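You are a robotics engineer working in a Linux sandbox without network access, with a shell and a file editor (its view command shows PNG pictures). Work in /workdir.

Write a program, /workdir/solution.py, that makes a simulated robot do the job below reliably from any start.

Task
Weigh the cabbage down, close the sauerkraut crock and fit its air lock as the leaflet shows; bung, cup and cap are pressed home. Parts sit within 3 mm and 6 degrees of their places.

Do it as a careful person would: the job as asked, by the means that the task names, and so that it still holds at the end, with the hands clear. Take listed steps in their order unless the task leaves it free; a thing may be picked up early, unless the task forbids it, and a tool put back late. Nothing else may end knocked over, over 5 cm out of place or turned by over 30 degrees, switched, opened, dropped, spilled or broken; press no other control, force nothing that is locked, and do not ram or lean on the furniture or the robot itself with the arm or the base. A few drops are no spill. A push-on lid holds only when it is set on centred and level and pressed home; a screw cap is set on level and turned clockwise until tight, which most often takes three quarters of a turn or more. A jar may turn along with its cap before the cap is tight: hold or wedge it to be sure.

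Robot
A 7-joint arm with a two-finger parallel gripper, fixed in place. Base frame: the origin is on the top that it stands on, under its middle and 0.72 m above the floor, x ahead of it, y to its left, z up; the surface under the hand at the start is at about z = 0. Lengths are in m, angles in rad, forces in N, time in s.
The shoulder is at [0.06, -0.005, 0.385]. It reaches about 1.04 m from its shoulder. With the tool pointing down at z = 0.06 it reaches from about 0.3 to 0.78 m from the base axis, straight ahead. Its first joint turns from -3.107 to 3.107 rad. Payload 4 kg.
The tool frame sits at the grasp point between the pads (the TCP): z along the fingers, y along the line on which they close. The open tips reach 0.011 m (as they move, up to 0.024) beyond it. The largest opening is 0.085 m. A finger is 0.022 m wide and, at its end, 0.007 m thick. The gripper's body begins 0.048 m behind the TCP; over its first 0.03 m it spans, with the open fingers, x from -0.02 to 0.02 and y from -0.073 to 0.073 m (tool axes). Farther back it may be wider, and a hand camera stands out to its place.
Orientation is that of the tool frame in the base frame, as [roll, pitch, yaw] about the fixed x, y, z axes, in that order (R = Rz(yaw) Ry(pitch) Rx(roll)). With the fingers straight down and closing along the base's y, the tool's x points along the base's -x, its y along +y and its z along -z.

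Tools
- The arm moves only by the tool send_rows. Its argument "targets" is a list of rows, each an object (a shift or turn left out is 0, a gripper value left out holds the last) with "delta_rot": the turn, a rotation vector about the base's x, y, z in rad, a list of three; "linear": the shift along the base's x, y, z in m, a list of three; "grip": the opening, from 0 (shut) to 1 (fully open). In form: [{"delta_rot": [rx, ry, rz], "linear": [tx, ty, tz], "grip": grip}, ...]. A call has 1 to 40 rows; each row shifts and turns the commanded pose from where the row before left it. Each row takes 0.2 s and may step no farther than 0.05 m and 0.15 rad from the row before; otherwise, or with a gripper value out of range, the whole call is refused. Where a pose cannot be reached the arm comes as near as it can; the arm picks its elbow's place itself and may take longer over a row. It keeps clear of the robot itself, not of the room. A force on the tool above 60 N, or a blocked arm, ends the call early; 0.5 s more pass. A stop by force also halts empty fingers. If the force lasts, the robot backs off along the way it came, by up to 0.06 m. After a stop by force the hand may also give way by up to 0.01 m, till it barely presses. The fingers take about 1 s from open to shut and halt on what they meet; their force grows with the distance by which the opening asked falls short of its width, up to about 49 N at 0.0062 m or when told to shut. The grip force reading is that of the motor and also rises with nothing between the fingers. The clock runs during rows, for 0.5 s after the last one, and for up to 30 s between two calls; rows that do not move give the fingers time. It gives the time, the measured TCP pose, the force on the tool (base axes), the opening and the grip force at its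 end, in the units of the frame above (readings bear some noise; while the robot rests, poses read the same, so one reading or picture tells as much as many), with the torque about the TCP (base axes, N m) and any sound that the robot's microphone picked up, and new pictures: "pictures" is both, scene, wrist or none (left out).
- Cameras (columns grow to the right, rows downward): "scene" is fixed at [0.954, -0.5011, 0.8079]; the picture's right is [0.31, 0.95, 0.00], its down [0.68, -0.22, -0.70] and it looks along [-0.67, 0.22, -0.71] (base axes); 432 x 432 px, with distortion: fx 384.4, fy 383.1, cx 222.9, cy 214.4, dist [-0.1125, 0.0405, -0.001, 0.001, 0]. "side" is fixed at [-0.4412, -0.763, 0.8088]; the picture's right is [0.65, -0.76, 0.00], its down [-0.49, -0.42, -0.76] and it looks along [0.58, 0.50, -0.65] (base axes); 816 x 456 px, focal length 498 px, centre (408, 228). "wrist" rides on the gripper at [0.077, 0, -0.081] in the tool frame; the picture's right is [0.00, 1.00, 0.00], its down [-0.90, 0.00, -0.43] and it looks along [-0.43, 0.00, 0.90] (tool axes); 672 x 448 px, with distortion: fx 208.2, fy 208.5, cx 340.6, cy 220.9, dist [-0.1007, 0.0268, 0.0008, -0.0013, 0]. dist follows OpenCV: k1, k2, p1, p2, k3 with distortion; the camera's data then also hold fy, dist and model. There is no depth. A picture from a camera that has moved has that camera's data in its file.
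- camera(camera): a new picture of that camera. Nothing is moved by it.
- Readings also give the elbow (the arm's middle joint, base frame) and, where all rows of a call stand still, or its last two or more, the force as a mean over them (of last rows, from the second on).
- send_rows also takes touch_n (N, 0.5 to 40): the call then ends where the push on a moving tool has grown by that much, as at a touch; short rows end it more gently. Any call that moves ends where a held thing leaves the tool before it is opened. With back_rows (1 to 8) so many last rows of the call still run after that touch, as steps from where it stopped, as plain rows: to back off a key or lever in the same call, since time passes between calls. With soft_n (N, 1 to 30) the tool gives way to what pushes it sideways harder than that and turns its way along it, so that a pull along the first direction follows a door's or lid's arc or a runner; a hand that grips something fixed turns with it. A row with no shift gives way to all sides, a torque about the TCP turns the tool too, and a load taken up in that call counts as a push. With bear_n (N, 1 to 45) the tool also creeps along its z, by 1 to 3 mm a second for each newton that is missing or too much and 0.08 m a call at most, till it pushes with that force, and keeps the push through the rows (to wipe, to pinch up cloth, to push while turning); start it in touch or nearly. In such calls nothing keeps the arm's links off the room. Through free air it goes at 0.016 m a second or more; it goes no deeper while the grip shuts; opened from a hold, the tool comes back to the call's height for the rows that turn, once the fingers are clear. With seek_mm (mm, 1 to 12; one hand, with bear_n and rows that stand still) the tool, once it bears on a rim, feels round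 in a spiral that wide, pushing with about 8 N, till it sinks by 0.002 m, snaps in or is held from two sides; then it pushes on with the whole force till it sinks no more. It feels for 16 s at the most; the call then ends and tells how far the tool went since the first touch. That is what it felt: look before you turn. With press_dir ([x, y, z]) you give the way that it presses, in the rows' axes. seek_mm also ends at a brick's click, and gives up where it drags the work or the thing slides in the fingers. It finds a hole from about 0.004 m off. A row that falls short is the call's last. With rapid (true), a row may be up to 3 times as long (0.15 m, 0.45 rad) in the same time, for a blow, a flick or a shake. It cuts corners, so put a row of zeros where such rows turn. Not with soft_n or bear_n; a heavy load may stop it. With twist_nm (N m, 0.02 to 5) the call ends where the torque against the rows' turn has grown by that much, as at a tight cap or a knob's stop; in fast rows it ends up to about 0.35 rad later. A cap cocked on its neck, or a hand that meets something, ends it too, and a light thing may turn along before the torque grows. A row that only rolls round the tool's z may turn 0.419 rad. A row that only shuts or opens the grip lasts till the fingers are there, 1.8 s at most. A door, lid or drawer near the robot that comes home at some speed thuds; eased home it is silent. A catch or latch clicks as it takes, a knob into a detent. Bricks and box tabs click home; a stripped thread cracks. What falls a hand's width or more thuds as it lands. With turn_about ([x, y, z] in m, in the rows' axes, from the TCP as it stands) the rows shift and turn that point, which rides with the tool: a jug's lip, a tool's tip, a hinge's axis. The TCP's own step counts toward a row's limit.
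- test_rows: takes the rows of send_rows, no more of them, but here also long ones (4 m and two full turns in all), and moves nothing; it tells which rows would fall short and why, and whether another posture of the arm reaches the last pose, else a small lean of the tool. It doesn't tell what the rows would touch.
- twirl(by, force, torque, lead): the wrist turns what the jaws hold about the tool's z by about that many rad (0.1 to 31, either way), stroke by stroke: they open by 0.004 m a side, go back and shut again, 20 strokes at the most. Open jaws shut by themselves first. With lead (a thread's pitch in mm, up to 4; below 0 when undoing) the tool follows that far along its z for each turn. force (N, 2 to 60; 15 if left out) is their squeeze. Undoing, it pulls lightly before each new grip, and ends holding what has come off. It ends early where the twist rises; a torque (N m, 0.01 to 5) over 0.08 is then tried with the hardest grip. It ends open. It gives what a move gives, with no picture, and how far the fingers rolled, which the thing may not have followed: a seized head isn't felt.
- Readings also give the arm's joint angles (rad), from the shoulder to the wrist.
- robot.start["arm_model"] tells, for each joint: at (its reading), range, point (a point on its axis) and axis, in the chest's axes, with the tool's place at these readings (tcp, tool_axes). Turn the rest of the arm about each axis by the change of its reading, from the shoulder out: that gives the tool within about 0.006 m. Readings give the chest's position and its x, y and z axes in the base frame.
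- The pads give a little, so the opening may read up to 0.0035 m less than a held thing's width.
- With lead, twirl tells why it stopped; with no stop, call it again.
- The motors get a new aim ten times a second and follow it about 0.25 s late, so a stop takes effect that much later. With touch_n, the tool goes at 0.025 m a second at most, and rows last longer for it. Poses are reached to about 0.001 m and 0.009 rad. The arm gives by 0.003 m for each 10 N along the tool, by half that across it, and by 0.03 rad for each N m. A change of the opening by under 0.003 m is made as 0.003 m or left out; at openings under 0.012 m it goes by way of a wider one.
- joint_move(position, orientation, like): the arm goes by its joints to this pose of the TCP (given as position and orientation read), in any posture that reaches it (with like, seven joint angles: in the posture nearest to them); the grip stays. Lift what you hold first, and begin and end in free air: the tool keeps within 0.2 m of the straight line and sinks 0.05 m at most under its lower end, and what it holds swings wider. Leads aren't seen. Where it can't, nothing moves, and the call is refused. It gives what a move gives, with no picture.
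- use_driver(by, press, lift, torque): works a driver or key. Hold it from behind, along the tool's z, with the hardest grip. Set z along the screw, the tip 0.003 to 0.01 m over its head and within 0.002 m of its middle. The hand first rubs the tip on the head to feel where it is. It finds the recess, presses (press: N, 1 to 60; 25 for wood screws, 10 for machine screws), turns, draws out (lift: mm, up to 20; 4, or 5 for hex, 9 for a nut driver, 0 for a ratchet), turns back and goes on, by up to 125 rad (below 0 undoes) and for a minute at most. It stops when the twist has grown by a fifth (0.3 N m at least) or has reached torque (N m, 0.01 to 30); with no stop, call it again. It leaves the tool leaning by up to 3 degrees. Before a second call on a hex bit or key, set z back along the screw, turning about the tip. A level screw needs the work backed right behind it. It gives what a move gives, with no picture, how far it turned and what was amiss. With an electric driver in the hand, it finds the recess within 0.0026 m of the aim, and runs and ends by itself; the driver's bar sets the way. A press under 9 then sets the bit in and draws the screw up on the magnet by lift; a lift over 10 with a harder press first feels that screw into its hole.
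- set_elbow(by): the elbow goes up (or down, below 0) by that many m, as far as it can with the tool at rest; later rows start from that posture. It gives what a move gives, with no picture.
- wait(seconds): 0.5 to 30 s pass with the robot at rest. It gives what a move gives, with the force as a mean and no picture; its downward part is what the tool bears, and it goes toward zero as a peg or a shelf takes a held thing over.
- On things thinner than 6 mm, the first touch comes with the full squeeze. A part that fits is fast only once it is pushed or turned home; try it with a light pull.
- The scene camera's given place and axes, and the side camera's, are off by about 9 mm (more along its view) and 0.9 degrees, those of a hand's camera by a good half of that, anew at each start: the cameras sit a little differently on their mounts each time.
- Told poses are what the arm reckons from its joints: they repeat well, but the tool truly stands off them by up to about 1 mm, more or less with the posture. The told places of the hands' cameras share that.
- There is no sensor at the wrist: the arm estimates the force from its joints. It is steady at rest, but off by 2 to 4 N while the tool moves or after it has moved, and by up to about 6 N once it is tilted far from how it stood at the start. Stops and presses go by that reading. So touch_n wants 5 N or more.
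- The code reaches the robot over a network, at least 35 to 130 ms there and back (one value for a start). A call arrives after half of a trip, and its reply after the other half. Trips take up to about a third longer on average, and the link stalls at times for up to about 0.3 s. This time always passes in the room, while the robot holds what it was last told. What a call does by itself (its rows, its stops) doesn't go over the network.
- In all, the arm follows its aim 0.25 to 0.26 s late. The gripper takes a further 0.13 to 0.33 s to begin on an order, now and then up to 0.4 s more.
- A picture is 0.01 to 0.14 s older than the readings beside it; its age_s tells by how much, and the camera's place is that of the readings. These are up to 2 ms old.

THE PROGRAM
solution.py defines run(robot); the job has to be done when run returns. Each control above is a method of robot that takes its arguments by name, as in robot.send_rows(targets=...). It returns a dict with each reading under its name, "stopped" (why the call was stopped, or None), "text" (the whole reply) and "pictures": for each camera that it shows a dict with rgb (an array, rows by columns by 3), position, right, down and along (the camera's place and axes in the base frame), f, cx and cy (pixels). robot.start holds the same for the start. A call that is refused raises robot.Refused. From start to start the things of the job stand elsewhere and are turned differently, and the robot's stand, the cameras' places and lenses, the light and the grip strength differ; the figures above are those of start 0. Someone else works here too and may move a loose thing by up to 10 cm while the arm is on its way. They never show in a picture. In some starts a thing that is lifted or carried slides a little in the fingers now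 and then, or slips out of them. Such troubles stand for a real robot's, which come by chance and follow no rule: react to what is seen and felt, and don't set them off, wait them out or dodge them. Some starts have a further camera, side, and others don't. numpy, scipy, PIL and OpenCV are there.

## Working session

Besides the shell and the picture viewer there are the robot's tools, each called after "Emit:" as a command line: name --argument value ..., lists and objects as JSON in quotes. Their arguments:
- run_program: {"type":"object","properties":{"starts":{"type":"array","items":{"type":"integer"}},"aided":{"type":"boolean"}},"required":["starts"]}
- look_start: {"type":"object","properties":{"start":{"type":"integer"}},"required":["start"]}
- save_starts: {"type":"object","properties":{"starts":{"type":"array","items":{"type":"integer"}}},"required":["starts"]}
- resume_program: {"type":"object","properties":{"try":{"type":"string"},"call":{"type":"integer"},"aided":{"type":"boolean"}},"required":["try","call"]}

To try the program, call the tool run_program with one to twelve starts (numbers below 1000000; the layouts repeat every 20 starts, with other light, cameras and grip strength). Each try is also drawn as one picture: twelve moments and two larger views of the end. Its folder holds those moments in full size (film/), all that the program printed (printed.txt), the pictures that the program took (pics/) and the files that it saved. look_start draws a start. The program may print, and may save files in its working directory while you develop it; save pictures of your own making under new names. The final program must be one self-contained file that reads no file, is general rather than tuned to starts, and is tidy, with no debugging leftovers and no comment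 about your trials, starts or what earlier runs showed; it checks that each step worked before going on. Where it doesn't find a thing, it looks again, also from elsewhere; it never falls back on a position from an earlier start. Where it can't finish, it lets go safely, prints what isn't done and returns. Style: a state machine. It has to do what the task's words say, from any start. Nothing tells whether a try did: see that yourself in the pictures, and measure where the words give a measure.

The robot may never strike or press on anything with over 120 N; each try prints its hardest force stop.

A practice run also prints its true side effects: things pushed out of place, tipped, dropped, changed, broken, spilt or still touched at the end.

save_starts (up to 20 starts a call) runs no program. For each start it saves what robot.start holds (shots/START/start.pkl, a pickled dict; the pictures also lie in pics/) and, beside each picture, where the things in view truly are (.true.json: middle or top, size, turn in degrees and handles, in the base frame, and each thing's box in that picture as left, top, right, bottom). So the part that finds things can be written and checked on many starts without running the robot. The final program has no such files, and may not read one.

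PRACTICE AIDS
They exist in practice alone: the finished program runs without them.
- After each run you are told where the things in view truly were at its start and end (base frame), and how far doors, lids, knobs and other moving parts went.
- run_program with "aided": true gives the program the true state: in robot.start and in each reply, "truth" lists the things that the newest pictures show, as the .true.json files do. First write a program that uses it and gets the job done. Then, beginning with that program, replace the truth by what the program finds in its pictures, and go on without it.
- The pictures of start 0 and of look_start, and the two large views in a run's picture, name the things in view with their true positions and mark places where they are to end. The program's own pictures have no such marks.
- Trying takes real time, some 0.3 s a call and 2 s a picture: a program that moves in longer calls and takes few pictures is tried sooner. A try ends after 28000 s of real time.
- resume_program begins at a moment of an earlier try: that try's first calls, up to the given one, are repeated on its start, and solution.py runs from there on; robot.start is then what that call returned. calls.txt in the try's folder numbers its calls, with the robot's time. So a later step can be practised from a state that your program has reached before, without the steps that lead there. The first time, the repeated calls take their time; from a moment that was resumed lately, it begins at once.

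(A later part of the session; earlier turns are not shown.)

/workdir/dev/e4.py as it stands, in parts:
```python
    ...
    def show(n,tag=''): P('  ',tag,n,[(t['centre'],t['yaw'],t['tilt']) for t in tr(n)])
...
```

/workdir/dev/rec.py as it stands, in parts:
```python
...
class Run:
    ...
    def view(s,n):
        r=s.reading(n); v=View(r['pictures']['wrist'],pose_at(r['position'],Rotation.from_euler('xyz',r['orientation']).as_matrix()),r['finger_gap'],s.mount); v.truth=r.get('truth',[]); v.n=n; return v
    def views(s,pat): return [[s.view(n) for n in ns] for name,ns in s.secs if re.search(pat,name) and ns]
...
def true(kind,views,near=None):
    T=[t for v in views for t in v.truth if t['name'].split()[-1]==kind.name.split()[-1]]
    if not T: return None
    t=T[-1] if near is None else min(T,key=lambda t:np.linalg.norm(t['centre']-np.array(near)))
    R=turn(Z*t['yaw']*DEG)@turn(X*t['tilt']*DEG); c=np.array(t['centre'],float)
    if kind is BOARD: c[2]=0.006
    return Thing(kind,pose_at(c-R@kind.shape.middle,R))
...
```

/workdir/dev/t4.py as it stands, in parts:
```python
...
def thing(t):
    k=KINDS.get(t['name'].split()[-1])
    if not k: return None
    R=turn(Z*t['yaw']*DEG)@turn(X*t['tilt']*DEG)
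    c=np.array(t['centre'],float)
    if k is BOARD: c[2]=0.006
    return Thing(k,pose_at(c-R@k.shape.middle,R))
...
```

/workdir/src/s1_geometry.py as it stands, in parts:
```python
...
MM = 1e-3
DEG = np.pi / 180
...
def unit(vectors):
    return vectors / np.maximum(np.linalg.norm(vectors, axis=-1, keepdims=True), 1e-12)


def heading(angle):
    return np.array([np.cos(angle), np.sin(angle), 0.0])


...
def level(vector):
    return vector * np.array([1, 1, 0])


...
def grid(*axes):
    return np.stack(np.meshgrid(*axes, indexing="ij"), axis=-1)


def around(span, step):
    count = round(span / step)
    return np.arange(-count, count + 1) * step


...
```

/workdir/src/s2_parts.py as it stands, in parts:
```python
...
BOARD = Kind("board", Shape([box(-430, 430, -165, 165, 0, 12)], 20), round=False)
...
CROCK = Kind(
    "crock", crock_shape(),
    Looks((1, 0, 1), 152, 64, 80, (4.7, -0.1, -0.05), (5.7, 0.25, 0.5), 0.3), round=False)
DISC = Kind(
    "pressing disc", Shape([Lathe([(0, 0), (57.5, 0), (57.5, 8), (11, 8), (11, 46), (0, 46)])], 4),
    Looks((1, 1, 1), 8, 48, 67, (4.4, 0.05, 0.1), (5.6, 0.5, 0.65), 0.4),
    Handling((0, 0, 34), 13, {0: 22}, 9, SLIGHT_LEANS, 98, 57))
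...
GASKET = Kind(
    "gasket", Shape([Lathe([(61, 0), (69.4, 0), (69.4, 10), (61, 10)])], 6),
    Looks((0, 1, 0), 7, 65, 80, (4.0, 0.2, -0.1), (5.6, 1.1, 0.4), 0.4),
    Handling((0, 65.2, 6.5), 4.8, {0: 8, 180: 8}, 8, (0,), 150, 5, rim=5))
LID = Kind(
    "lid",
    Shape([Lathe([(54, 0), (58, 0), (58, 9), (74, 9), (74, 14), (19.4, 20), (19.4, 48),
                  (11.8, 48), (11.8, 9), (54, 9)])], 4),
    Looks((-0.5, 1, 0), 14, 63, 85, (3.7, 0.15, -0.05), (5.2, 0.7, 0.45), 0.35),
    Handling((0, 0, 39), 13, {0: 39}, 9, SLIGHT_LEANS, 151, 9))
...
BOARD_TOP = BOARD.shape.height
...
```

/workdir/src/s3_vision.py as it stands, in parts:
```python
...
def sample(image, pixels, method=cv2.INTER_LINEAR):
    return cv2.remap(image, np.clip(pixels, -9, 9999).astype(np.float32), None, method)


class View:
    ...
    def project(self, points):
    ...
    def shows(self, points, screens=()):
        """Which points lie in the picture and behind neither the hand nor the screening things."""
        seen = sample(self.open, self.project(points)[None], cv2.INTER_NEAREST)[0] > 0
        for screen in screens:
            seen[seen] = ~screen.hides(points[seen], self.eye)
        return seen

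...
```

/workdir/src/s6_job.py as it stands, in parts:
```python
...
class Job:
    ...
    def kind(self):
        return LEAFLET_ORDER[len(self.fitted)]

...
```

```bash
cd /workdir && cat src/s4*.py src/s5*.py
```

```text
# --------------------------------------------------------------------------
# Room to move in
# --------------------------------------------------------------------------

CAMERA_PLACE = np.array([0.077, 0, -0.081])
TALLEST_LOOSE_PART = BOARD_TOP + LID.shape.height


@cache
def hand_points(gap_mm):
    """Points on the fingers, the gripper's body, the cameras and the wrist (tool frame)."""
    blocks = finger_blocks(gap_mm * MM)
    blocks.append(grid((0.04, 0.095), (-0.025, 0.025), (-0.11, -0.07)).reshape(-1, 3))
    blocks.append(grid((0.03, 0.08), (-0.05, 0.05), (-0.21, -0.14)).reshape(-1, 3))
    lines = [spaced(start, end, 9 * MM) for block in blocks for start, end in itertools.combinations(block, 2)]
    rings = [0.052 * heading(angle * DEG) - back * Z
             for angle in range(0, 360, 12) for back in np.arange(0.075, 0.38, 0.02)]
    return np.vstack([*blocks, *lines, rings])


class Terrain:
    """A height map of the known things, with the space behind the board kept clear."""

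    CELL = 2 * MM
    LOW, HIGH = np.array([-0.6, -0.8]), np.array([0.9, 0.4])

    def __init__(self, things):
        x, y = np.moveaxis(grid(*(np.arange(self.LOW[i], self.HIGH[i], self.CELL) for i in (0, 1))), -1, 0)
        leaflet_and_sill = np.clip(1.3 * (y + 0.1), 0, 0.42)
        robot_foot = 0.11 * ((np.abs(x) < 0.17) & (y > -0.14))
        worktop = 0.42 * (x < -0.42)
        self.height = np.maximum.reduce([leaflet_and_sill, robot_foot, worktop]).astype(np.float32)
        for thing in things:
            skin = apply(thing.pose, thing.kind.shape.skin)
            np.maximum.at(self.height, self.cells(skin), skin[:, 2].astype(np.float32))
        self.widened = {}

    def cells(self, points):
        index = ((points[..., :2] - self.LOW) / self.CELL + 0.5).astype(int)
        return tuple(np.moveaxis(np.clip(index, 0, np.array(self.height.shape) - 1), -1, 0))

    def clearance(self, points, margin):
        """The least height of the points over everything within the margin to their sides."""
        if margin not in self.widened:
            size = 2 * round(margin / self.CELL) + 1
            self.widened[margin] = cv2.dilate(self.height, cv2.getStructuringElement(cv2.MORPH_ELLIPSE, (size, size)))
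        return (points[:, 2] - self.widened[margin][self.cells(points)]).min()

    def crowding(self, points):
        """A cost that grows as things stand closer to the points; infinite if they are in the way."""
        for margin, cost in ((14 * MM, 0), (8 * MM, 0.4), (4 * MM, 1.2), (2 * MM, 3)):
            if self.clearance(points, margin) > 0.5 * MM:
                return cost
        return np.inf

    def headway(self, points):
        """How far the points must rise to travel safely."""
        return max(0, 0.02 - self.clearance(points, 22 * MM), TALLEST_LOOSE_PART + 0.012 - points[:, 2].min())

    def free_spots(self, near, count):
        """Roomy places on the board in easy reach, the best first."""
        bare = ndimage.binary_closing(np.abs(self.height - BOARD_TOP) < 3 * MM)
        places = grid(np.arange(-0.3, 0.6, 0.02), np.arange(-0.5, -0.1, 0.02), [BOARD_TOP]).reshape(-1, 3)
        room = ndimage.distance_transform_edt(bare, self.CELL)[self.cells(places)]
        merit = (np.minimum(room, 0.09) - 0.05 * np.linalg.norm(places - near, axis=1)
                 - 0.25 * np.abs(np.linalg.norm(places - SHOULDER * (1, 1, 0), axis=1) - 0.46))
        best = []
        for place in places[np.argsort(-merit)]:
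            if len(best) < count and all(np.linalg.norm(place - other) > 0.1 for other in best):
                best.append(place)
        return best


# --------------------------------------------------------------------------
# The arm
# --------------------------------------------------------------------------

SHOULDER = np.array([0.06, 0, 0.385])
UPPER_ARM, FOREARM, HAND = 0.4208, 0.3143, 0.3095
JOINT_LIMITS = np.array([3.05, 2.2, 3.05, 2.53, 3.05, 2.04, 3.05])
JOINT_MARGINS = np.array([0.1, 0.1, 0.1, 0.012, 0.2, 0.12, 0.2])
TRAVEL_LEAN = 20 * DEG


class Trouble(Exception):
    """A step did not go as planned."""


def wrapped(angles):
    return (angles + np.pi) % (2 * np.pi) - np.pi


def zyz_angles(axes):
    """Both sets of turns about z, y and z that give the axes."""
    first, second = bearing(axes[:, 2]), np.arccos(np.clip(axes[2, 2], -1, 1))
    third = bearing((turn(-Y * second) @ turn(-Z * first) @ axes)[:, 0])
    return np.array([first, second, third]), wrapped(np.array([first + np.pi, -second, third + np.pi]))


def lean_of(tool):
    """The level rotation vector that leans the fingers from straight down to where they point."""
    return unit(np.cross(-Z, tool[:3, 2])) * (np.pi - tilt(tool))


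def postures(tool):
    """The (cost, joint angles) of the elbow-up postures that reach a tool pose."""
    wrist = tool[:3, 3] - HAND * tool[:3, 2] - SHOULDER
    span = np.linalg.norm(wrist)
    if not 0.2 < span < UPPER_ARM + FOREARM - 0.012:
        return
    bend = np.arccos((span ** 2 - UPPER_ARM ** 2 - FOREARM ** 2) / (2 * UPPER_ARM * FOREARM))
    pitch = np.arccos(wrist[2] / span) - np.arctan2(FOREARM * np.sin(bend), UPPER_ARM + FOREARM * np.cos(bend))
    swivels = around(45 * DEG, 15 * DEG) if np.pi - tilt(tool) > TRAVEL_LEAN + DEG else [0]
    for swivel in swivels:
        upper = turn(unit(wrist) * swivel) @ turn(Z * bearing(wrist)) @ turn(Y * pitch)
        shoulder = min(zyz_angles(upper), key=lambda angles: abs(angles[2])) * (1, 1, -1)
        for angles in zyz_angles((upper @ turn(Y * bend)).T @ tool[:3, :3] * (-1, -1, 1)):
            joints = np.array([*shoulder, bend, *angles * (-1, 1, -1)])
            spare = JOINT_LIMITS - np.abs(joints)
            if np.all(spare > JOINT_MARGINS):
                cramped = np.maximum(0, 0.5 - spare[4:]).sum() + max(0, 0.25 - joints[5])
                yield 1.5 * swivel ** 2 + 0.3 * joints[4] ** 2 + 0.02 * joints[6] ** 2 + 2 * cramped, joints


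def strain(tool):
    """The cost of the easiest posture for a tool pose; infinite if it is out of reach."""
    return min((cost for cost, _ in postures(tool)), default=np.inf)


def straightened(tool):
    """The tool pose with its lean cut down to the one that the hand travels with."""
    lean = lean_of(tool)
    return turned(tool, -unit(lean) * max(0, np.linalg.norm(lean) - TRAVEL_LEAN), tool[:3, 3])


def way_between(start, end):
    """Poses along a straight line; the hand turns the way round that its last joint allows."""
    def coordinates(tool):
        lean, outward = lean_of(tool), bearing(tool[:3, 3] - HAND * tool[:3, 2] - SHOULDER)
        return np.array([*tool[:3, 3], *lean, outward + wrapped(bearing(turn(-lean) @ tool[:3, 0]) - outward)])

    first, last = coordinates(start), coordinates(end)
    count = int(max(np.linalg.norm((last - first)[:3]) / 0.03, np.linalg.norm((last - first)[3:]) / 0.13)) + 2
    return [turned(pointing_down(row[:3], row[6]), row[3:6], row[:3]) for row in np.linspace(first, last, count)]


class Arm:
    """Moves the robot, and raises Trouble when a move is cut short or the held part is lost."""

    def __init__(self, robot):
        self.robot, self.reading = robot, robot.start
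        self.mount = Mount()
        self.terrain = Terrain([])
        self.held = None    # the part in the fingers, posed in the tool frame
        self.lost = None    # a part that has slipped out, posed where that happened
        self.asked_gap = FULL_GAP
        self.snapped = False

    @property
    def pose(self):
        return pose_at(self.reading["position"], Rotation.from_euler("xyz", self.reading["orientation"]).as_matrix())

    @property
    def gap(self):
        return self.reading["finger_gap"]

    @property
    def push(self):
        return self.reading["wrist_force"][2]

    @property
    def gripping(self):
        return self.gap > self.asked_gap + 0.4 * MM and self.reading["finger_force"] > 3

    def note(self, reading):
        self.reading = reading
        self.snapped |= any(sound in str(reading.get("heard")) for sound in ("snap", "click"))
        if self.held and not self.gripping:
            self.reading = self.robot.wait(seconds=0.5)
        if self.held and not self.gripping:
            self.lost, self.held = Thing(self.held.kind, self.pose @ self.held.pose), None
            raise Trouble(f"the {self.lost.kind.name} slipped out of the fingers")

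    def send(self, rows, **options):
        self.note(self.robot.send_rows(targets=rows, **options))

    def outline(self, tool):
        """Points on the hand and the held part, with the tool at a pose."""
        points = hand_points(round(self.gap / MM))
        if self.held:
            points = np.vstack([points, apply(self.held.pose, self.held.kind.shape.points)])
        return apply(tool, points)

    def look(self):
        self.send([{}], pictures="wrist")
        return View(self.reading["pictures"]["wrist"], self.pose, self.gap, self.mount)

    def grip(self, gap):
        self.held, self.asked_gap = None, np.clip(gap, 0, FULL_GAP)
        if abs(self.gap - self.asked_gap) > 0.5 * MM:
            self.send([{"grip": float(self.asked_gap / FULL_GAP)}, {}, {}])

    def follow(self, poses, step=0.04, **options):
        """Goes straight from pose to pose; tells whether it got to the end without a stop."""
        rows = []
        for start, end in itertools.pairwise([self.pose, *poses]):
            shift, spin = end[:3, 3] - start[:3, 3], turn_between(start, end)
            count = int(max(np.linalg.norm(shift) / step, np.linalg.norm(spin) / 0.145)) + 1
            rows += [{"linear": (shift / count).tolist(), "delta_rot": (spin / count).tolist()}] * count
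        for first in range(0, len(rows), 40):
            self.send(rows[first:first + 40], **options)
            if self.reading["stopped"]:
                return False
        return True

    def is_at(self, tool):
        return (np.linalg.norm(tool[:3, 3] - self.pose[:3, 3]) < 5 * MM
                and np.linalg.norm(turn_between(self.pose, tool)) < 2.5 * DEG)

    def settle(self, tool):
        """Trims away the small error that a move leaves."""
        for _ in range(4):
            error = np.linalg.norm((tool[:3, 3] - self.pose[:3, 3]) * (1, 1, 0.35))
            if error < 0.55 * MM and np.linalg.norm(turn_between(self.pose, tool)) < 0.7 * DEG or self.push > 5:
                return
            self.follow([blend(self.pose, tool, 0.7)], 5 * MM)

    def lower(self, tool, step=4.5 * MM):
        """Moves to a pose unless the hand touches something first; tells whether it did."""
        return not self.follow([tool], step, touch_n=8)

    def land(self, tool, overshoot):
        """Lowers the hand, slowly at the last, to where it should touch; tells whether it touched."""
        above = shifted(tool, 5 * MM * Z)
        if self.pose[2, 3] > above[2, 3] + 2 * MM:
            if self.lower(above):
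                return True
            self.settle(above)
        return self.lower(shifted(tool, -overshoot * Z), 2 * MM)

    def rise(self, height):
        if height > 2 * MM:
            self.follow([shifted(self.pose, Z * height)], 0.025)

    def bear(self, force, **options):
        """Pushes down with a force, then takes the push off again."""
        self.send([{}] * 6, bear_n=force, press_dir=[0, 0, -1], **options)
        self.unload()

    def unload(self):
        give = (0.14 + 0.14 * self.pose[2, 2] ** 2) * MM
        for _ in range(5):
            if self.push > 6:
                self.send([{"linear": [0, 0, float(give * (self.push - 2))]}])

    def move_joints(self, tool, like):
        """Goes to a pose in the posture nearest to the given one, if the arm finds a way."""
        axes = tool[:3, :3]
        yaw = bearing(axes[:, 0])
        rest = turn(-Z * yaw) @ axes
        angles = np.array([np.arctan2(-rest[1, 2], rest[1, 1]), np.arctan2(-rest[2, 0], rest[0, 0]), yaw])
        try:
            self.note(self.robot.joint_move(position=tool[:3, 3].tolist(), orientation=angles.tolist(),
                                            like=like.tolist()))
        except self.robot.Refused:
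            pass

    def swing(self, tool):
        """Turns the hand about the TCP, high enough and in stages, into the easiest posture."""
        start = self.pose
        shares = np.linspace(0, 1, int(np.linalg.norm(turn_between(start, tool)) / (36 * DEG)) + 2)
        lift = max(self.terrain.headway(self.outline(blend(start, tool, share))) for share in shares) + 0.015
        self.rise(lift)
        start, tool = shifted(start, Z * lift), shifted(tool, Z * lift)
        first = np.array(self.reading["joint angles"])
        _, last = min(postures(tool), key=lambda option: option[0], default=(0, first))
        for share in shares[1:]:
            self.move_joints(blend(start, tool, share), first + share * (last - first))
            if self.reading["stopped"]:
                break
        if not self.is_at(tool):
            raise Trouble("the arm could not swing the hand round")

    def travel(self, target):
        """Goes over everything in the way to a pose, or to the lowest safe pose above it."""
        if np.pi - tilt(self.pose) > TRAVEL_LEAN + 3 * DEG or self.twisted():
            self.swing(straightened(self.pose))
        way = way_between(self.pose, straightened(target))
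        heights = np.array([tool[2, 3] + self.terrain.headway(self.outline(tool)) for tool in way])
        last = heights[-1]
        heights = np.minimum(np.maximum.accumulate(heights), np.maximum.accumulate(heights[::-1])[::-1])
        apart = np.abs(np.arange(len(way))[:, None] - np.arange(len(way)))
        heights = (heights - 0.035 * np.maximum(apart - 1, 0)).max(1)
        poses = [shifted(tool, Z * (height - tool[2, 3])) for tool, height in zip(way + way[-1:], [*heights, last])]
        if not self.follow([poses[0], *poses[:-1], *poses[-2:]], 0.048) or not self.is_at(poses[-1]):
            raise Trouble("the arm did not get where it was sent")
        if np.pi - tilt(target) > TRAVEL_LEAN:
            self.swing(pose_at(poses[-1][:3, 3], target[:3, :3]))

    def twisted(self):
        """Whether elbow or wrist have wandered far from the easiest posture."""
        joints = np.array(self.reading["joint angles"])
        _, easiest = min(postures(self.pose), key=lambda option: option[0], default=(0, joints))
        return np.abs(joints - easiest)[[1, 4, 5, 6]].max() > 0.8


# --------------------------------------------------------------------------
# Choosing grasps and viewpoints
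# --------------------------------------------------------------------------

FINGER_ROOM = 14 * MM
STEEPEST_PICK = 62 * DEG
COST_OF_A_REST = 2


@dataclass
class Transfer:
    """One pick and place of a part."""
    cost: float
    grasp: np.ndarray = None    # the tool's pose in the part's frame
    width: float = None         # the part's width between the pads
    start: np.ndarray = None    # the part's pose when it is taken
    goal: np.ndarray = None     # and when it is let go
    final: bool = False         # whether that is its seat, not a rest on the board


def grasp_of(kind, lean, side):
    """The tool's pose in the part's frame, and the part's width between the pads."""
    handling = kind.handling
    width, depth, pinch = handling.widths[side] * MM, handling.depth * MM, np.array(handling.pinch) * MM
    axes = turn(Z * side * DEG) @ turn(Y * lean * DEG) @ np.diag([1.0, -1, -1])
    if abs(lean) > 100:     # the part may be standing on its head
        pinch[2] = min(pinch[2], kind.shape.height - 2 * MM - np.abs(axes[2]) @ (11 * MM, 0, depth))
    return pose_at(pinch - (tip_reach(width) - depth) * axes[:, 2], axes), width


def spun(kind, pose):
    """The poses of a part that differ only by a turn about its own axis."""
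    if not kind.round:
        return [pose]
    level = bearing(pose[2, :3]) if np.sin(tilt(pose)) > 0.05 else 0
    return [pose @ pose_at(axes=turn(Z * (level + angle * DEG))) for angle in range(0, 360, 15)]


def best_spin(kind, pose, grasp, width, terrain, whim, seated=False):
    """The (cost, part pose) at which the hand is best off with a grasp; seats have room for the fingers."""
    points = hand_points(round((width + FINGER_ROOM) / MM))
    if seated:
        points = points[points[:, 2] < -0.065]
    best = np.inf, pose
    for option in spun(kind, pose):
        tool = option @ grasp
        lean = 0 if seated else np.pi - tilt(tool)
        if lean < STEEPEST_PICK:
            cost = lean ** 2 + 2 * abs(tool[2, 1]) + terrain.crowding(apply(tool, points)) + whim()
            if cost < best[0]:
                cost += (strain(tool) + strain(shifted(tool, 0.08 * Z))) / 2
                best = min(best, (cost, option), key=lambda pair: pair[0])
    return best


def rests(kind, spot):
    """The poses in which a part can be left on the board at a spot."""
    tilts = [] if kind is CUP else [np.eye(3)]
    tilts += [turn(heading(towards * DEG) * angle * DEG) for angle in kind.lying for towards in range(0, 360, 45)]
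    if not kind.round:
        tilts += [turn(Z * angle * DEG) for angle in (90, 180, 270)]
    return [standing_at(kind, spot, axes) for axes in tilts]


def plan_transfer(part, seat, terrain, whim):
    """The way straight to the seat or else the first of up to two rests that turn the part over."""
    kind = part.kind
    fitting = list(itertools.product(kind.handling.leans, kind.handling.widths))
    turning = fitting + [(lean, 0) for lean in range(-170, 181, 10)
                         if kind.lying and (kind is not CUP or abs(lean) >= 80)]
    poses = [part.pose, seat]

    @cache
    def stance(index, hold):
        return best_spin(kind, poses[index], *grasp_of(kind, *hold), terrain, whim, seated=index == 1)

    @cache
    def transfer(start, end):
        costs = {hold: stance(start, hold)[0] + stance(end, hold)[0] + 0.4 * (hold[1] % 180 > 0)
                 for hold in (fitting if end == 1 else turning) if stance(start, hold)[0] < np.inf}
        if not costs:
            return Transfer(np.inf)
        hold = min(costs, key=costs.get)
        return Transfer(costs[hold], *grasp_of(kind, *hold), stance(start, hold)[1], stance(end, hold)[1], end == 1)

    least, best = transfer(0, 1).cost, transfer(0, 1)
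    for spot in terrain.free_spots(part.middle, 2) if least > COST_OF_A_REST else ():
        stops = range(len(poses), len(poses) + len(rests(kind, spot)))
        poses += rests(kind, spot)
        finish = {stop: transfer(stop, 1).cost for stop in stops}
        for stop in stops:
            onward = min(finish[stop], *(COST_OF_A_REST + transfer(stop, other).cost + finish[other] for other in stops))
            cost = transfer(0, stop).cost + COST_OF_A_REST + onward
            if cost < least:
                least, best = cost, transfer(0, stop)
    if least == np.inf:
        raise Trouble(f"there is no way to take hold of the {kind.name} as it lies")
    return best


def plan_rest(arm, whim):
    """A pose in which the held part can be put down on the board."""
    kind, grasp = arm.held.kind, inverse(arm.held.pose)
    for spot in arm.terrain.free_spots(arm.pose[:3, 3], 3):
        cost, goal = min((best_spin(kind, rest, grasp, arm.gap, arm.terrain, whim) for rest in rests(kind, spot)),
                         key=lambda pair: pair[0])
        if cost < np.inf:
            return goal
    raise Trouble(f"there is no room to put the {kind.name} down")


def viewpoints(place, radius, arm, screens, whim):
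    """Two tool poses from which the camera sees a place closely and from different sides."""
    ring = place + radius * np.array([heading(angle * DEG) for angle in range(0, 360, 30)])
    outward = bearing(place - SHOULDER)
    beyond_reach = max(0, np.linalg.norm((place - SHOULDER)[:2]) - 0.69)
    options = []
    for angle, back in itertools.product(around(150 * DEG, 30 * DEG), (0, 0.03)):
        over = place + (0.05 + 0.3 * radius) * Z + back * heading(outward + angle)
        tool = turned(pointing_down(over, outward + angle), heading(outward - np.pi / 2) * beyond_reach / HAND, place)
        lift = arm.terrain.headway(arm.outline(tool))
        tool = shifted(tool, lift * Z)
        hidden = sum(screen.hides(ring, apply(tool, CAMERA_PLACE)).mean() for screen in screens)
        options.append((10 * (lift + back) + 4 * hidden + strain(tool) + whim(), angle, tool))
    now = wrapped(bearing(arm.pose[:3, 0]) - outward)
    pairs = [(first[0] + second[0] + 0.05 * abs(first[1] - now), first[2], second[2])
             for first, second in itertools.permutations(options, 2) if 100 < abs(first[1] - second[1]) / DEG < 140]
    return min(pairs, key=lambda pair: pair[0])[1:]
```

```bash
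cd /workdir && cat src/s6*.py; cat dev/wrap.py dev/rec.py dev/ed.py dev/t6.py dev/hist.py dev/short.py dev/core.py dev/show.py
```

```text
# --------------------------------------------------------------------------
# The job, as a state machine
# --------------------------------------------------------------------------

WORK_AREA = np.array([-0.38, -0.54]), np.array([0.76, -0.07])
SWEEPS = (  # x of each stop, y, z, the side of the camera
    ((0.55, 0.33, 0.1, -0.13), -0.31, 0.34, -90 * DEG),
    ((0.6, 0.42, 0.26, 0.03, -0.18), -0.28, 0.27, -70 * DEG),
    ((0.55, 0.38, 0.2, 0.0, -0.15), -0.36, 0.3, -115 * DEG))
MOST_STEPS = 90     # for each part


class State(Enum):
    SURVEY = auto()
    LOCATE = auto()
    GRASP = auto()
    CARRY = auto()
    SET_DOWN = auto()
    INSERT = auto()
    PRESS = auto()
    INSPECT = auto()
    RECOVER = auto()
    LEAVE = auto()
    END = auto()


def sideways(first, second):
    return np.linalg.norm((first - second)[:2])


def top_of(*things):
    return max(apply(thing.pose, thing.kind.shape.points)[:, 2].max() for thing in things)


def sits_at(thing, seat):
    """Whether a part is well within the allowed distance and angle of its seat."""
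    miss = thing.middle - apply(seat, thing.kind.shape.middle)
    angle = tilt(thing.pose) if thing.kind.round else np.linalg.norm(turn_between(seat, thing.pose))
    return np.linalg.norm(miss[:2]) < 2.6 * MM and abs(miss[2]) < 2.6 * MM and angle < 4 * DEG


class Job:
    """Each state's method does one step, checks it and returns the next state."""

    def __init__(self, robot):
        self.arm = Arm(robot)
        self.crock = self.board = None
        self.overview = []  # the pictures of the latest sweep
        self.loose = []     # things seen on the board or table
        self.fitted = []    # parts in their seats, in the leaflet's order
        self.leads = []     # places at which to look for the next part
        self.part = self.transfer = None
        self.sweeps = self.steps = self.setbacks = 0
        self.chance = np.random.default_rng(0)

    def run(self):
        state = State.SURVEY
        while state is not State.END:
            self.steps += 1
            state = self.step(state if self.steps < MOST_STEPS else State.LEAVE)
        missing = [kind.name for kind in LEAFLET_ORDER[len(self.fitted):]]
        print("Not done: " + ", ".join(missing) if missing else "The crock is closed and its air lock is fitted.")

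    def step(self, state):
        try:
            return getattr(self, state.name.lower())()
        except (Trouble, self.arm.robot.Refused) as trouble:
            print(f"{state.name.lower()}: {trouble}")
            self.setbacks += 1
            return State.END if state is State.LEAVE else State.RECOVER

    # ---- what the states share

    @property
    def kind(self):
        return LEAFLET_ORDER[len(self.fitted)]

    def whim(self):
        """A little noise on the planner's costs, so that a retry goes about it differently."""
        return self.chance.uniform(0, 0.3 * min(self.setbacks, 4))

    def fitted_part(self, kind):
        return next((thing for thing in self.fitted if thing.kind is kind), None)

    def map_terrain(self, *further):
        things = [self.board, self.crock, *self.loose, *self.fitted, *further]
        self.arm.terrain = Terrain([thing for thing in things if thing])

    def seat(self, index):
        """The pose in which the leaflet's part of this index belongs."""
        kind = LEAFLET_ORDER[index]
        base = self.fitted_part(LID) if kind in AIR_LOCK else self.crock
        axes = self.crock.pose[:3, :3]
        if kind is WEIGHT:
            first = self.fitted_part(WEIGHT)
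            side = first.pose[:3, 1] * (1 if index == LEAFLET_ORDER.index(WEIGHT) else -1) if first else Y
            axes = axes if axes[:, 1] @ side > 0 else turn(Z * np.pi) @ axes
        return pose_at(base.pose[:3, 3] + kind.handling.seat * MM * Z, axes)

    def look_from(self, tools):
        views = []
        for tool in tools:
            self.arm.travel(tool)
            views.append(self.arm.look())
        return views

    def look_at_crock(self, angles, top):
        place = self.crock.pose[:3, 3] * (1, 1, 0) + max(0.235, top + 0.04) * Z
        outward = bearing(place - SHOULDER)
        if wrapped(bearing(self.arm.pose[:3, 0]) - outward) > 0:
            angles = angles[::-1]
        return self.look_from(pointing_down(place, outward + angle * DEG) for angle in angles)

    def tool_at_goal(self):
        return self.transfer.goal @ inverse(self.arm.held.pose)

    def clear_hand(self):
        """Lifts the empty hand straight up, out of everything, and opens it."""
        arm = self.arm
        arm.rise(arm.terrain.headway(np.vstack([arm.outline(arm.pose), apply(arm.pose, hand_points(85))])))
        arm.grip(FULL_GAP)

    def let_go(self):
        """Opens the fingers a little, notes where the part was left and clears the hand."""
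        arm = self.arm
        self.part = Thing(self.kind, arm.pose @ arm.held.pose)
        self.leads = [self.part.middle]
        self.map_terrain(self.part)
        arm.grip(max(arm.gap, self.transfer.width) + self.kind.handling.release * MM)
        self.clear_hand()

    # ---- finding things

    def survey(self):
        """Sweeps the camera over the table and notes where everything is."""
        stops, y, z, yaw = SWEEPS[self.sweeps % len(SWEEPS)]
        self.sweeps += 1
        if self.arm.pose[0, 3] < np.mean(stops):
            stops = stops[::-1]
        self.arm.grip(FULL_GAP)
        self.overview = self.look_from(pointing_down((x, y, z), yaw) for x in stops)
        if self.board:
            self.follow_crock(self.overview)
        else:
            self.first_bearings(self.overview)
        wanted = [*LEAFLET_ORDER[len(self.fitted):], STAND]
        self.loose = [thing for kind in dict.fromkeys(wanted)
                      for thing in detect(kind, self.overview, *WORK_AREA, [self.crock], wanted.count(kind))]
        self.map_terrain()
        self.gather_leads()
        if self.setbacks:
            self.leads.insert(1, self.crock.middle)
        return State.LOCATE

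    def gather_leads(self):
        """Lists where the sweep showed the next part, and then where it showed something like it."""
        self.leads = [thing.middle for thing in self.loose if thing.kind is self.kind]
        guesses = spots(self.kind, self.overview, *WORK_AREA, BOARD_TOP, 3) + 0.015 * Z
        self.leads += [place for place in guesses if sideways(place, self.crock.middle) > 0.07
                       and all(sideways(place, lead) > 0.04 for lead in self.leads)]

    def first_bearings(self, views):
        """Finds crock and board, and calibrates the camera on the fingers and the large parts."""
        calibrate_on_pads(views)
        crocks = detect(CROCK, views, *WORK_AREA, tries=3)
        if not crocks:
            raise Trouble("the crock is not in sight")
        self.crock = crocks[0]
        self.map_terrain()
        landmarks = [thing for kind in (LID, DISC, GASKET) for thing in detect(kind, views, *WORK_AREA, crocks)]
        close = self.look_at_crock((-120, 0, 120), 0)
        calibrate_on_things(crocks + landmarks, views + close, crocks)
        self.crock = recognise(CROCK, self.crock.pose[:3, 3], close, (), False)
        self.board = find_board(views, self.crock)

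    def follow_crock(self, views):
        """Finds the crock again, with all that is in it, if it has been moved."""
        top = self.fitted_part(LID) or self.crock
        found = [identify(top.kind, spot, views, ()) for spot in spots(top.kind, views, *WORK_AREA, top.pose[2, 3], 4)]
        now = distinct([fit(top, views, LEVEL), *filter(None, found)])[0]
        if sideways(now.middle, top.middle) > 3 * MM:
            shift = (now.middle - top.middle) * (1, 1, 0)
            for thing in [self.crock, *self.fitted]:
                thing.pose = shifted(thing.pose, shift)
            self.map_terrain()
            self.measure_crock(self.look_at_crock((-60, 60), 0))

    def measure_crock(self, views, *further):
        """Measures the lid afresh, or the crock while it has none."""
        top = self.fitted_part(LID) or self.crock
        screens = [thing for thing in [self.crock, *self.fitted, *further] if thing is not top]
        now = fit(top, views, LEVEL * (1, 1, 1, 1, 1, 0), screens)
        if now.support < 0.8 * top.kind.looks.support:
            raise Trouble(f"the {top.kind.name} is not where it was")
        top.pose = now.pose

    def locate(self):
        """Looks closely at the next lead, and measures the part if it is there."""
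        if not self.leads:
            raise Trouble(f"the {self.kind.name} is not where it was looked for")
        kind, place = self.kind, self.leads.pop(0)
        if sideways(place, self.crock.middle) < 0.07:
            self.part = self.locate_on_crock()
            return State.GRASP if self.part else State.LOCATE
        place = place * (1, 1, 0) + min(place[2], 0.035) * Z
        views = self.look_from(viewpoints(place, kind.shape.radius, self.arm, [self.crock], self.whim))
        found = identify(kind, place * (1, 1, 0) + BOARD_TOP * Z, views, [self.crock])
        if not found or found.support < kind.looks.support + 0.2:
            nearby = detect(kind, views, place - 0.15, place + 0.15, [self.crock], tries=3)
            found = next(iter(distinct([*filter(None, [found]), *nearby])), None)
        self.loose = [thing for thing in self.loose if thing.kind is not kind
                      or (kind is WEIGHT and sideways(thing.middle, place) > 0.03)]
        if not found:
            return State.LOCATE
        if sideways(found.middle, place) > 0.025:
            self.leads.insert(0, found.middle)
            return State.LOCATE
        if kind.lying and np.sin(tilt(found.pose)) < np.sin(7 * DEG):
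            found = fit(levelled(found), views, LEVEL, [self.crock], (3, 2, 2))
        self.part = found
        return State.GRASP

    def locate_on_crock(self):
        """Looks for the part at any height in or on the crock."""
        kind, centre, top = self.kind, self.crock.middle, top_of(self.crock, *self.fitted)
        views = self.look_at_crock((-60, 60), top + kind.shape.height)
        floors = np.arange(min(self.seat(len(self.fitted))[2, 3], 0.175), top + 0.012, 0.02)
        found = [identify(kind, spot, views, [self.crock], askew=True) for floor in floors
                 for spot in spots(kind, views, centre - 0.08, centre + 0.08, floor, 1)]
        found = [thing for thing in filter(None, found)
                 if all(np.linalg.norm(thing.middle - other.middle) > 0.012 for other in self.fitted
                        if other.kind is kind)]
        return next(iter(distinct(found)), None)

    # ---- moving parts

    def grasp(self):
        """Lowers the open fingers round the part, sees that it is still there, and grips it."""
        arm, part = self.arm, self.part
        self.leads = [part.middle]
        self.map_terrain()
        self.transfer = plan_transfer(part, self.seat(len(self.fitted)), arm.terrain, self.whim)
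        pick, width = self.transfer.start @ self.transfer.grasp, self.transfer.width
        self.map_terrain(part)
        arm.grip(width + FINGER_ROOM)
        arm.travel(pick)
        if arm.lower(pick) and arm.pose[2, 3] > pick[2, 3] + 2 * MM:
            raise Trouble(f"the fingers met something on their way down to the {self.kind.name}")
        arm.settle(pick)
        seen = fit(part, [arm.look()], LEVEL * 0.05, [self.crock], (3, 2, 2))
        if seen.support < 0.7 * self.kind.looks.support:
            raise Trouble(f"the {self.kind.name} is no longer between the fingers")
        arm.grip(width - self.kind.handling.squeeze * MM)
        if not arm.gripping or not width / 2 < arm.gap < width + 6 * MM:
            arm.grip(width + FINGER_ROOM)
            raise Trouble(f"the fingers did not close on the {self.kind.name}")
        off_plan = (inverse(arm.pose) @ pick)[:3, 3] * (1, 0, 1)
        arm.held = Thing(self.kind, shifted(inverse(self.transfer.grasp), off_plan))
        self.map_terrain()
        return State.CARRY

    def carry(self):
        """Carries the part to just over its goal and sees whether it has slid in the fingers."""
        arm = self.arm
        arm.travel(self.tool_at_goal())
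        expected = Thing(self.kind, arm.pose @ arm.held.pose)
        seen = find_in_fingers(expected, arm.look())
        if seen.support < 0.7 * self.kind.looks.support and self.transfer.final:
            raise Trouble(f"the {self.kind.name} does not sit right in the fingers")
        if (np.linalg.norm(seen.middle - expected.middle) > 2 * MM
                or np.linalg.norm(turn_between(expected.pose, seen.pose)) > 3 * DEG):
            arm.held.pose = inverse(arm.pose) @ seen.pose
            arm.travel(self.tool_at_goal())
        return State.INSERT if self.transfer.final else State.SET_DOWN

    def set_down(self):
        """Rests the part on the board, to take a new hold of it."""
        if not self.arm.land(self.tool_at_goal(), 20 * MM):
            raise Trouble(f"the {self.kind.name} did not meet the board")
        self.let_go()
        return State.LOCATE

    def insert(self):
        """Lowers the part into its seat, and feels for the opening if it lands on a rim."""
        arm, handling, home = self.arm, self.kind.handling, self.tool_at_goal()
        tips = apply(home, hand_points(round(arm.gap / MM)))[:, 2].min()
        end = shifted(home, max(0, self.transfer.goal[2, 3] + handling.rim * MM - tips) * Z)
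        allowed = end[2, 3] + (7 if handling.pressed else 3) * MM
        entrance = shifted(home, (handling.entry + 5) * MM * Z)
        arm.snapped = False
        if arm.lower(entrance):
            raise Trouble(f"the {self.kind.name} met something above its seat")
        arm.settle(entrance)
        if not arm.land(end, 6 * MM):
            raise Trouble(f"the {self.kind.name} did not meet its seat")
        if arm.pose[2, 3] > allowed:
            arm.bear(10, seek_mm=4)
            arm.lower(shifted(arm.pose, (end[2, 3] - 6 * MM - arm.pose[2, 3]) * Z), 2 * MM)
        if arm.pose[2, 3] > allowed:
            raise Trouble(f"the {self.kind.name} does not go into its seat")
        if handling.pressed and not arm.snapped:
            arm.bear(25)
        self.let_go()
        return State.PRESS if handling.pressed and not arm.snapped else State.INSPECT

    def press(self):
        """Presses on the part's top with the closed finger tips, harder and harder, until it snaps home."""
        arm = self.arm
        place = apply(self.part.pose, self.kind.shape.height * Z) + tip_reach(0) * Z
        tool = pointing_down(place, bearing(place - SHOULDER))
        arm.grip(0)
        arm.travel(tool)
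        if not arm.land(tool, 8 * MM):
            raise Trouble(f"the finger tips did not meet the {self.kind.name}")
        for force in (25, 35, 45):
            arm.bear(force)
            if arm.snapped:
                self.clear_hand()
                return State.INSPECT
        raise Trouble(f"the {self.kind.name} did not snap home")

    def inspect(self):
        """Looks at the crock from two sides and checks that the part sits in its place."""
        kind, index = self.kind, len(self.fitted)
        views = self.look_at_crock((-60, 60), top_of(self.part))
        placed = Thing(kind, self.seat(index))
        if kind is not LID:
            self.measure_crock(views, placed)
        screens = [self.crock, *self.fitted]
        self.part = max((fit(guess, views, FREE, screens) for guess in (placed, self.part)),
                        key=lambda thing: thing.evidence)
        if kind.handling.pressed:
            self.part = Thing(kind, self.seat(index))
        elif self.part.support < 0.7 * kind.looks.support:
            raise Trouble(f"the {kind.name} is not where it was put")
        elif not sits_at(self.part, self.seat(index)):
            print(f"inspect: the {kind.name} is off its place")
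            self.setbacks += 1
            return State.GRASP
        self.fitted.append(levelled(self.part))
        self.map_terrain()
        self.steps = self.setbacks = 0
        if len(self.fitted) == len(LEAFLET_ORDER):
            return State.LEAVE
        self.gather_leads()
        return State.LOCATE

    # ---- when something has gone wrong, and at the end

    def recover(self):
        """Puts a held part back on the board, or clears the hand and looks for the part again."""
        arm = self.arm
        arm.unload()
        if arm.held:
            self.transfer.goal, self.transfer.final = plan_rest(arm, self.whim), False
            return State.CARRY
        if arm.lost:
            self.leads, arm.lost = [arm.lost.middle], None
        self.clear_hand()
        return State.LOCATE if self.leads else State.SURVEY

    def leave(self):
        """Puts down what is still held and takes the hand well clear."""
        arm = self.arm
        if arm.held:
            try:
                self.transfer.goal, self.transfer.final = plan_rest(arm, self.whim), False
                arm.travel(self.tool_at_goal())
            finally:
                if arm.held:
                    arm.lower(shifted(arm.pose, -arm.pose[2, 3] * Z))
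                    self.let_go()
        arm.unload()
        self.clear_hand()
        arm.rise(0.08)
        return State.END


def run(robot):
    Job(robot).run()


# ======== development wrapper: records replies and logs against the truth
import pickle as _pk, time as _tm, traceback as _tb, zlib as _zl
np.set_printoptions(suppress=True, linewidth=220, precision=1)
class _Rec:
    def __init__(s, robot):
        s.r = robot; s.start = robot.start; s.Refused = robot.Refused; s.n = 0; s.truth = robot.start.get('truth', [])
        s.f = open('rec.pkl', 'wb'); s.log = open('log.txt', 'w'); s.dump('start', {}, robot.start)
    def dump(s, name, kw, r):
        if isinstance(r, dict):
            r = dict(r); r['pictures'] = {k: dict(p, rgb=cv2.imencode('.png', np.asarray(p['rgb']))[1]) for k, p in r['pictures'].items() if k == 'wrist'}
        _pk.dump((name, kw, r), s.f); s.f.flush()
    def P(s, *a): print(*a, file=s.log, flush=True)
    def __getattr__(s, name):
        def call(**kw):
            s.n += 1
            try: r = getattr(s.r, name)(**kw)
            except s.Refused as e:
                s.dump(name, kw, str(e)); s.P(f'  #{s.n} {name} REFUSED {e}'); raise
            s.dump(name, kw, r)
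            if r['pictures']: s.truth = r.get('truth', [])
            T = kw.get('targets', []); d = sum((np.array(t.get('linear', [0, 0, 0.])) for t in T), np.zeros(3))
            o = {k: v for k, v in kw.items() if k not in ('targets', 'position', 'orientation', 'like', 'press_dir')}
            if T and 'grip' in T[0]: o['grip'] = round(T[0]['grip'] * 85, 1)
            x = {k[:50]: str(v)[:80] for k, v in r.items() if k not in s.start and k not in ('mean force', 'truth', 'taken') and 'joints allow' not in k and 'so far' not in k}
            if 'position' in r:
                s.P(f"  #{s.n} t{r['time']:.0f} {name[:4]}{len(T)} {d*1e3} {o or ''} -> {np.array(r['position'])*1e3} F{np.array(r['wrist_force'])} g{r['finger_gap']*1e3:.1f}/{r['finger_force']:.0f}",
                    f"q{np.array(r['joint angles'])}" if np.abs(d).max() > 0.05 or name[0] == 'j' else '', (r['stopped'] or '')[11:90].replace('the force on the tool changed by as much as was asked; the commanded', 'TOUCH'), x or '')
            return r
        return call
def _err(th, truth):
    T = [t for t in truth if t['name'].split()[-1] == th.kind.name.split()[-1]]
    b = f"{th.kind.name.split()[-1]} {th.middle*1e3} T{tilt(th.pose)/DEG:.1f} y{bearing(th.pose[:3,0])/DEG:.1f} s{th.support:.2f} e{th.evidence:.0f}"
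    if not T: return b
    t = min(T, key=lambda t: np.linalg.norm(t['centre'] - th.middle))
    return b + f" ERR {(th.middle-t['centre'])*1e3} T{t['tilt']} y{t['yaw']}"
def run(robot):
    R = _Rec(robot); job = Job(R); step = job.step; G = globals()
    def logged(state):
        t = _tm.process_time(); R.P(f'== {state.name} {LEAFLET_ORDER[min(8,len(job.fitted))].name}')
        nxt = step(state)
        if state is State.SURVEY and job.board:
            R.P(' mount', job.arm.mount.error[:3, 3] * 1e3, turn_between(np.eye(4), job.arm.mount.error) * 1e3)
            for th in [job.crock, job.board] + job.loose: R.P(' survey', _err(th, [t for T in R.seen[-7:] for t in T]))
        if state is State.LOCATE and nxt is State.GRASP: R.P(' located', _err(job.part, R.truth))
        if state is State.GRASP and job.transfer:
            T = job.transfer; R.P(f' plan cost {T.cost:.2f} final {T.final} hold {180-tilt(T.grasp)/DEG:.0f} lean at goal {180-tilt(T.goal@T.grasp)/DEG:.0f}')
        if state is State.INSPECT: R.P(' inspected', _err(job.part, R.truth), '| base', _err(job.fitted_part(LID) or job.crock, R.truth))
        R.P(f' -> {nxt.name} cpu {_tm.process_time()-t:.1f}')
        return nxt
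    job.step = logged; R.seen = []
    look = job.arm.look
    def look2():
        v = look(); v.n = R.n; v.truth = R.truth; R.seen.append(R.truth); return v
    job.arm.look = look2
    fif = G.setdefault('_fif', find_in_fingers)
    def fif2(expected, view, *a):
        s = fif(expected, view, *a); ax = view.tool[:3, :3]
        R.P(' inhand', _err(s, R.truth), '| moved', (s.middle - expected.middle) @ ax * 1e3, turn_between(expected.pose, s.pose) @ ax / DEG, '| plan', _err(expected, R.truth).split('ERR')[-1]); return s
    G['find_in_fingers'] = fif2
    import builtins
    G['print'] = lambda *a, **k: builtins.print(*a, **k) if k else (builtins.print(*a), builtins.print('!!', *a, file=R.log, flush=True))
    G['JOB'] = job
    try: job.run()
    except Exception:
        R.P(_tb.format_exc()); raise
from core import *
import re
class Run:
    def __init__(s,name):
        s.dir=glob.glob(f'/workdir/runs/{name}')[0]; s.name=name; s.calls=[]
        with open(s.dir+'/rec.pkl','rb') as f:
            while True:
                try: s.calls.append(pickle.load(f))
                except EOFError: break
        s.mount=Mount(); s.secs=[]
        for l in open(s.dir+'/log.txt'):
            if l.startswith(' mount'):
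                v=np.array(re.findall(r'-?\d+\.?\d*(?:e[-+]\d+)?',l),float)*1e-3; s.mount.error=pose_at(v[:3],turn(v[3:]))
            if l.startswith('=='): s.secs.append((l[3:].strip(),[]))
            if "'pictures'" in l: s.secs[-1][1].append(int(l.split()[0][1:]))
    def reading(s,n):
        r=dict(s.calls[n][2]); r['pictures']={k:dict(p,rgb=cv2.imdecode(p['rgb'],1)) for k,p in r['pictures'].items()}; return r
    def view(s,n):
        r=s.reading(n); v=View(r['pictures']['wrist'],pose_at(r['position'],Rotation.from_euler('xyz',r['orientation']).as_matrix()),r['finger_gap'],s.mount); v.truth=r.get('truth',[]); v.n=n; return v
    def views(s,pat): return [[s.view(n) for n in ns] for name,ns in s.secs if re.search(pat,name) and ns]
KINDS={k.name.split()[-1]:k for k in (CROCK,BOARD,*LEAFLET_ORDER)}
def true(kind,views,near=None):
    T=[t for v in views for t in v.truth if t['name'].split()[-1]==kind.name.split()[-1]]
    if not T: return None
    t=T[-1] if near is None else min(T,key=lambda t:np.linalg.norm(t['centre']-np.array(near)))
    R=turn(Z*t['yaw']*DEG)@turn(X*t['tilt']*DEG); c=np.array(t['centre'],float)
    if kind is BOARD: c[2]=0.006
    return Thing(kind,pose_at(c-R@kind.shape.middle,R))
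def err(th,views):
    if th is None: return 'None'
    t=true(th.kind,views,th.middle)
    b=f"s{th.support:.2f} e{th.evidence:.0f} T{tilt(th.pose)/DEG:.0f}"
    if not t: return f'{th.middle*1e3} '+b
    return f"{((th.middle-t.middle)*1e3).round(1)} {b}/{tilt(t.pose)/DEG:.0f}"+('' if th.kind.round else f" y{bearing(th.pose[:3,0])/DEG:.1f}/{bearing(t.pose[:3,0])/DEG:.0f}")
def plain(v,th,size=300,span=None,label=''):
    uv=v.project(apply(th.pose,th.kind.shape.points)); c=(uv.max(0)+uv.min(0))/2; w=span or min(672,(uv.max(0)-uv.min(0)).max()*1.5)
    return cv2.resize(show.crop(v.picture['rgb'],*c,w,w,size/w,label or str(v.n)),(size,size))
def sub(path, old, new, count=1):
    import glob
    path=glob.glob(f'/workdir/src/{path}*.py')[0] if len(path)==2 else '/workdir/'+path
    s=open(path).read(); assert old in s, (path, old); open(path,'w').write(s.replace(old,new,count))
def between(path, start, end, new):
    import glob
    path=glob.glob(f'/workdir/src/{path}*.py')[0] if len(path)==2 else '/workdir/'+path
    s=open(path).read(); i=s.index(start); j=s.index(end,i+1) if end else len(s); open(path,'w').write(s[:i]+new+s[j:])
from rec import *
for d in sorted(glob.glob('/workdir/runs/'+sys.argv[1])):
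    R=Run(os.path.basename(d)); V=R.views('SURVEY')[0]; S=V[:4]
    T=[true(k,S) for k in (CROCK,LID,DISC,GASKET)]; t0=time.time()
    print(R.name,'board',err(find_board(S,T),S),round(time.time()-t0,1),'crock',err(recognise(CROCK,T[0].pose[:3,3],V[4:],(),False),S))
    for V in R.views('INSPECT.*(lid|cup|cap)')[-3:]:
        c=true(CROCK,V); sc=[t for t in (true(k,V) for k in (GASKET,LID,CUP,CAP)) if t]
        print('   crock under lid',[err(fit(Thing(CROCK,shifted(c.pose,s)),V,ON_FLOOR,sc),V) for s in (0*X,0.003*X,-0.003*Y)])
from rec import *
# true offsets of fitted parts from the crock axis at each inspection
for d in sys.argv[1:]:
  for d in sorted(glob.glob('/workdir/runs/'+d)):
    R=Run(os.path.basename(d)); out=[]
    for name,ns in R.secs:
        if name.startswith('INSPECT') and ns and name.split()[-1] not in ('disc','weight'):
            T={t['name'].split()[-1]:np.array(t['centre'])*1e3 for n in ns for t in R.calls[n][2]['truth']}; c=T['crock']
            f=lambda k,b:f'{k[0]}{T[k][0]-b[0]:.0f},{T[k][1]-b[1]:.0f}' if k in T and T[k][2]>150 else ''
            out.append(f"{name.split()[-1]}: c{c[0]:.0f},{c[1]:.0f} {f('gasket',c)} {f('lid',c)} {f('bell',T.get('cup',c))}".strip())
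    print(R.name,' | '.join(out))
MOST_STEPS = 36
import glob,os,sys,time,pickle
for _f in sorted(glob.glob('/workdir/src/s[1-9]*.py')): exec(compile(open(_f).read(),_f,'exec'))
import show
np.set_printoptions(suppress=True,linewidth=200,precision=2)
def draw(v,things,size=400,screens=(),span=None,label=''):
    E=[v.expected_edges(t,screens) for t in things]; uv=v.project(apply(things[0].pose,things[0].kind.shape.points)) if things[0].kind is not PADS else E[0][1]
    c=(uv.max(0)+uv.min(0))/2; w=span or min(672,(uv.max(0)-uv.min(0)).max()*1.3); z=size/w
    im=cv2.resize(show.crop(v.picture['rgb'],*c,w,w,z,label),(size,size))
    for P,uv,n,l in E:
        if len(P):
            for q,e in zip((uv-c+w/2)*z,v.nearest_edges(uv,n,2)): cv2.circle(im,tuple(np.round(q*8).astype(int).tolist()),8,(0,255,0) if abs(e)<1 else (255,0,255),-1,cv2.LINE_AA,3)
    return im
import cv2,numpy as np,pickle
def grid(L,cols,out='v/a.png'):
    L=list(L)
    while len(L)%cols: L.append(np.zeros_like(L[0]))
    cv2.imwrite('/workdir/'+out,np.vstack([np.hstack(L[i:i+cols]) for i in range(0,len(L),cols)]))
def load(run,n):
    r,l=pickle.load(open(f'/workdir/runs/{run}/{n}.pkl','rb')); return r['pictures']['wrist'],l,r.get('truth')
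def crop(rgb,cx,cy,w,h,z,label=''):
    M=np.array([[z,0,-(cx-w/2)*z],[0,z,-(cy-h/2)*z]],float)
    im=cv2.warpAffine(np.ascontiguousarray(rgb[...,::-1]),M,(int(w*z),int(h*z)),flags=cv2.INTER_CUBIC)
    return cv2.putText(im,label,(4,16),0,0.55,(0,255,255),1)
```

```bash
cd /workdir/dev && cat > t7.py <<'E'
from rec import *
L=[]
for name in ('007_start1','007_start4'):
    R=Run(name); S=R.views('SURVEY')[0][:4]
    things=[true(k,S) for k in (CROCK,LID,DISC,GASKET)]; views=S
    cell, centre = 5 * MM, level(things[0].middle)
    ring = np.array([heading(angle * DEG) for angle in range(0, 360, 10)])
    beside = np.vstack([level(thing.middle) + (thing.kind.shape.radius + 0.02) * ring for thing in things])
    beside += BOARD_TOP * Z
    usual = np.median(np.vstack([sample(view.colour, view.project(beside)[None])[0, view.shows(beside, things)] for view in views]), axis=0)
    print(usual,centre,true(BOARD,S).middle,[t for t in S[0].truth if 'board' in t['name']])
    likeness = [(np.exp(-(((view.colour - usual) / (0.6, 0.07, 0.15)) ** 2).sum(2)) - 0.3) * view.open for view in views]
    places = centre + grid(around(0.6, cell), around(0.35, cell), [BOARD_TOP])[:, :, 0]
    votes = sum(sample(like, view.project(places)) * unit(view.eye - places)[..., 2] ** 4 for like, view in zip(likeness, views))
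    W=[sample(v.open,v.project(places))*unit(v.eye - places)[..., 2] ** 8 for v in views]
    rgb=sum(sample(v.picture['rgb'],v.project(places))*w[...,None] for v,w in zip(views,W))/(sum(W)[...,None]+1e-9)
    L+= [cv2.resize(rgb[...,::-1].astype(np.uint8).transpose(1,0,2),None,fx=2.5,fy=2.5), cv2.resize(np.dstack([(128+127*np.tanh(4*votes)).astype(np.uint8).T]*3),None,fx=2.5,fy=2.5)]
show.grid(L,2)
E
python3 t7.py
```

```text
[4.81 0.12 0.3 ] [ 0.17 -0.22  0.  ] [ 0.17 -0.3   0.01] [{'name': 'crock board', 'centre': [0.17, -0.299, 0.017], 'size': [0.86, 0.33, 0.033], 'yaw': 2.0, 'tilt': 0, 'foot_top_z': [0.0, 0.033]}]
[4.76 0.1  0.29] [ 0.17 -0.22  0.  ] [ 0.16 -0.29  0.01] [{'name': 'crock board', 'centre': [0.164, -0.295, 0.017], 'size': [0.86, 0.33, 0.033], 'yaw': -1.0, 'tilt': 0, 'foot_top_z': [0.0, 0.033]}]
```

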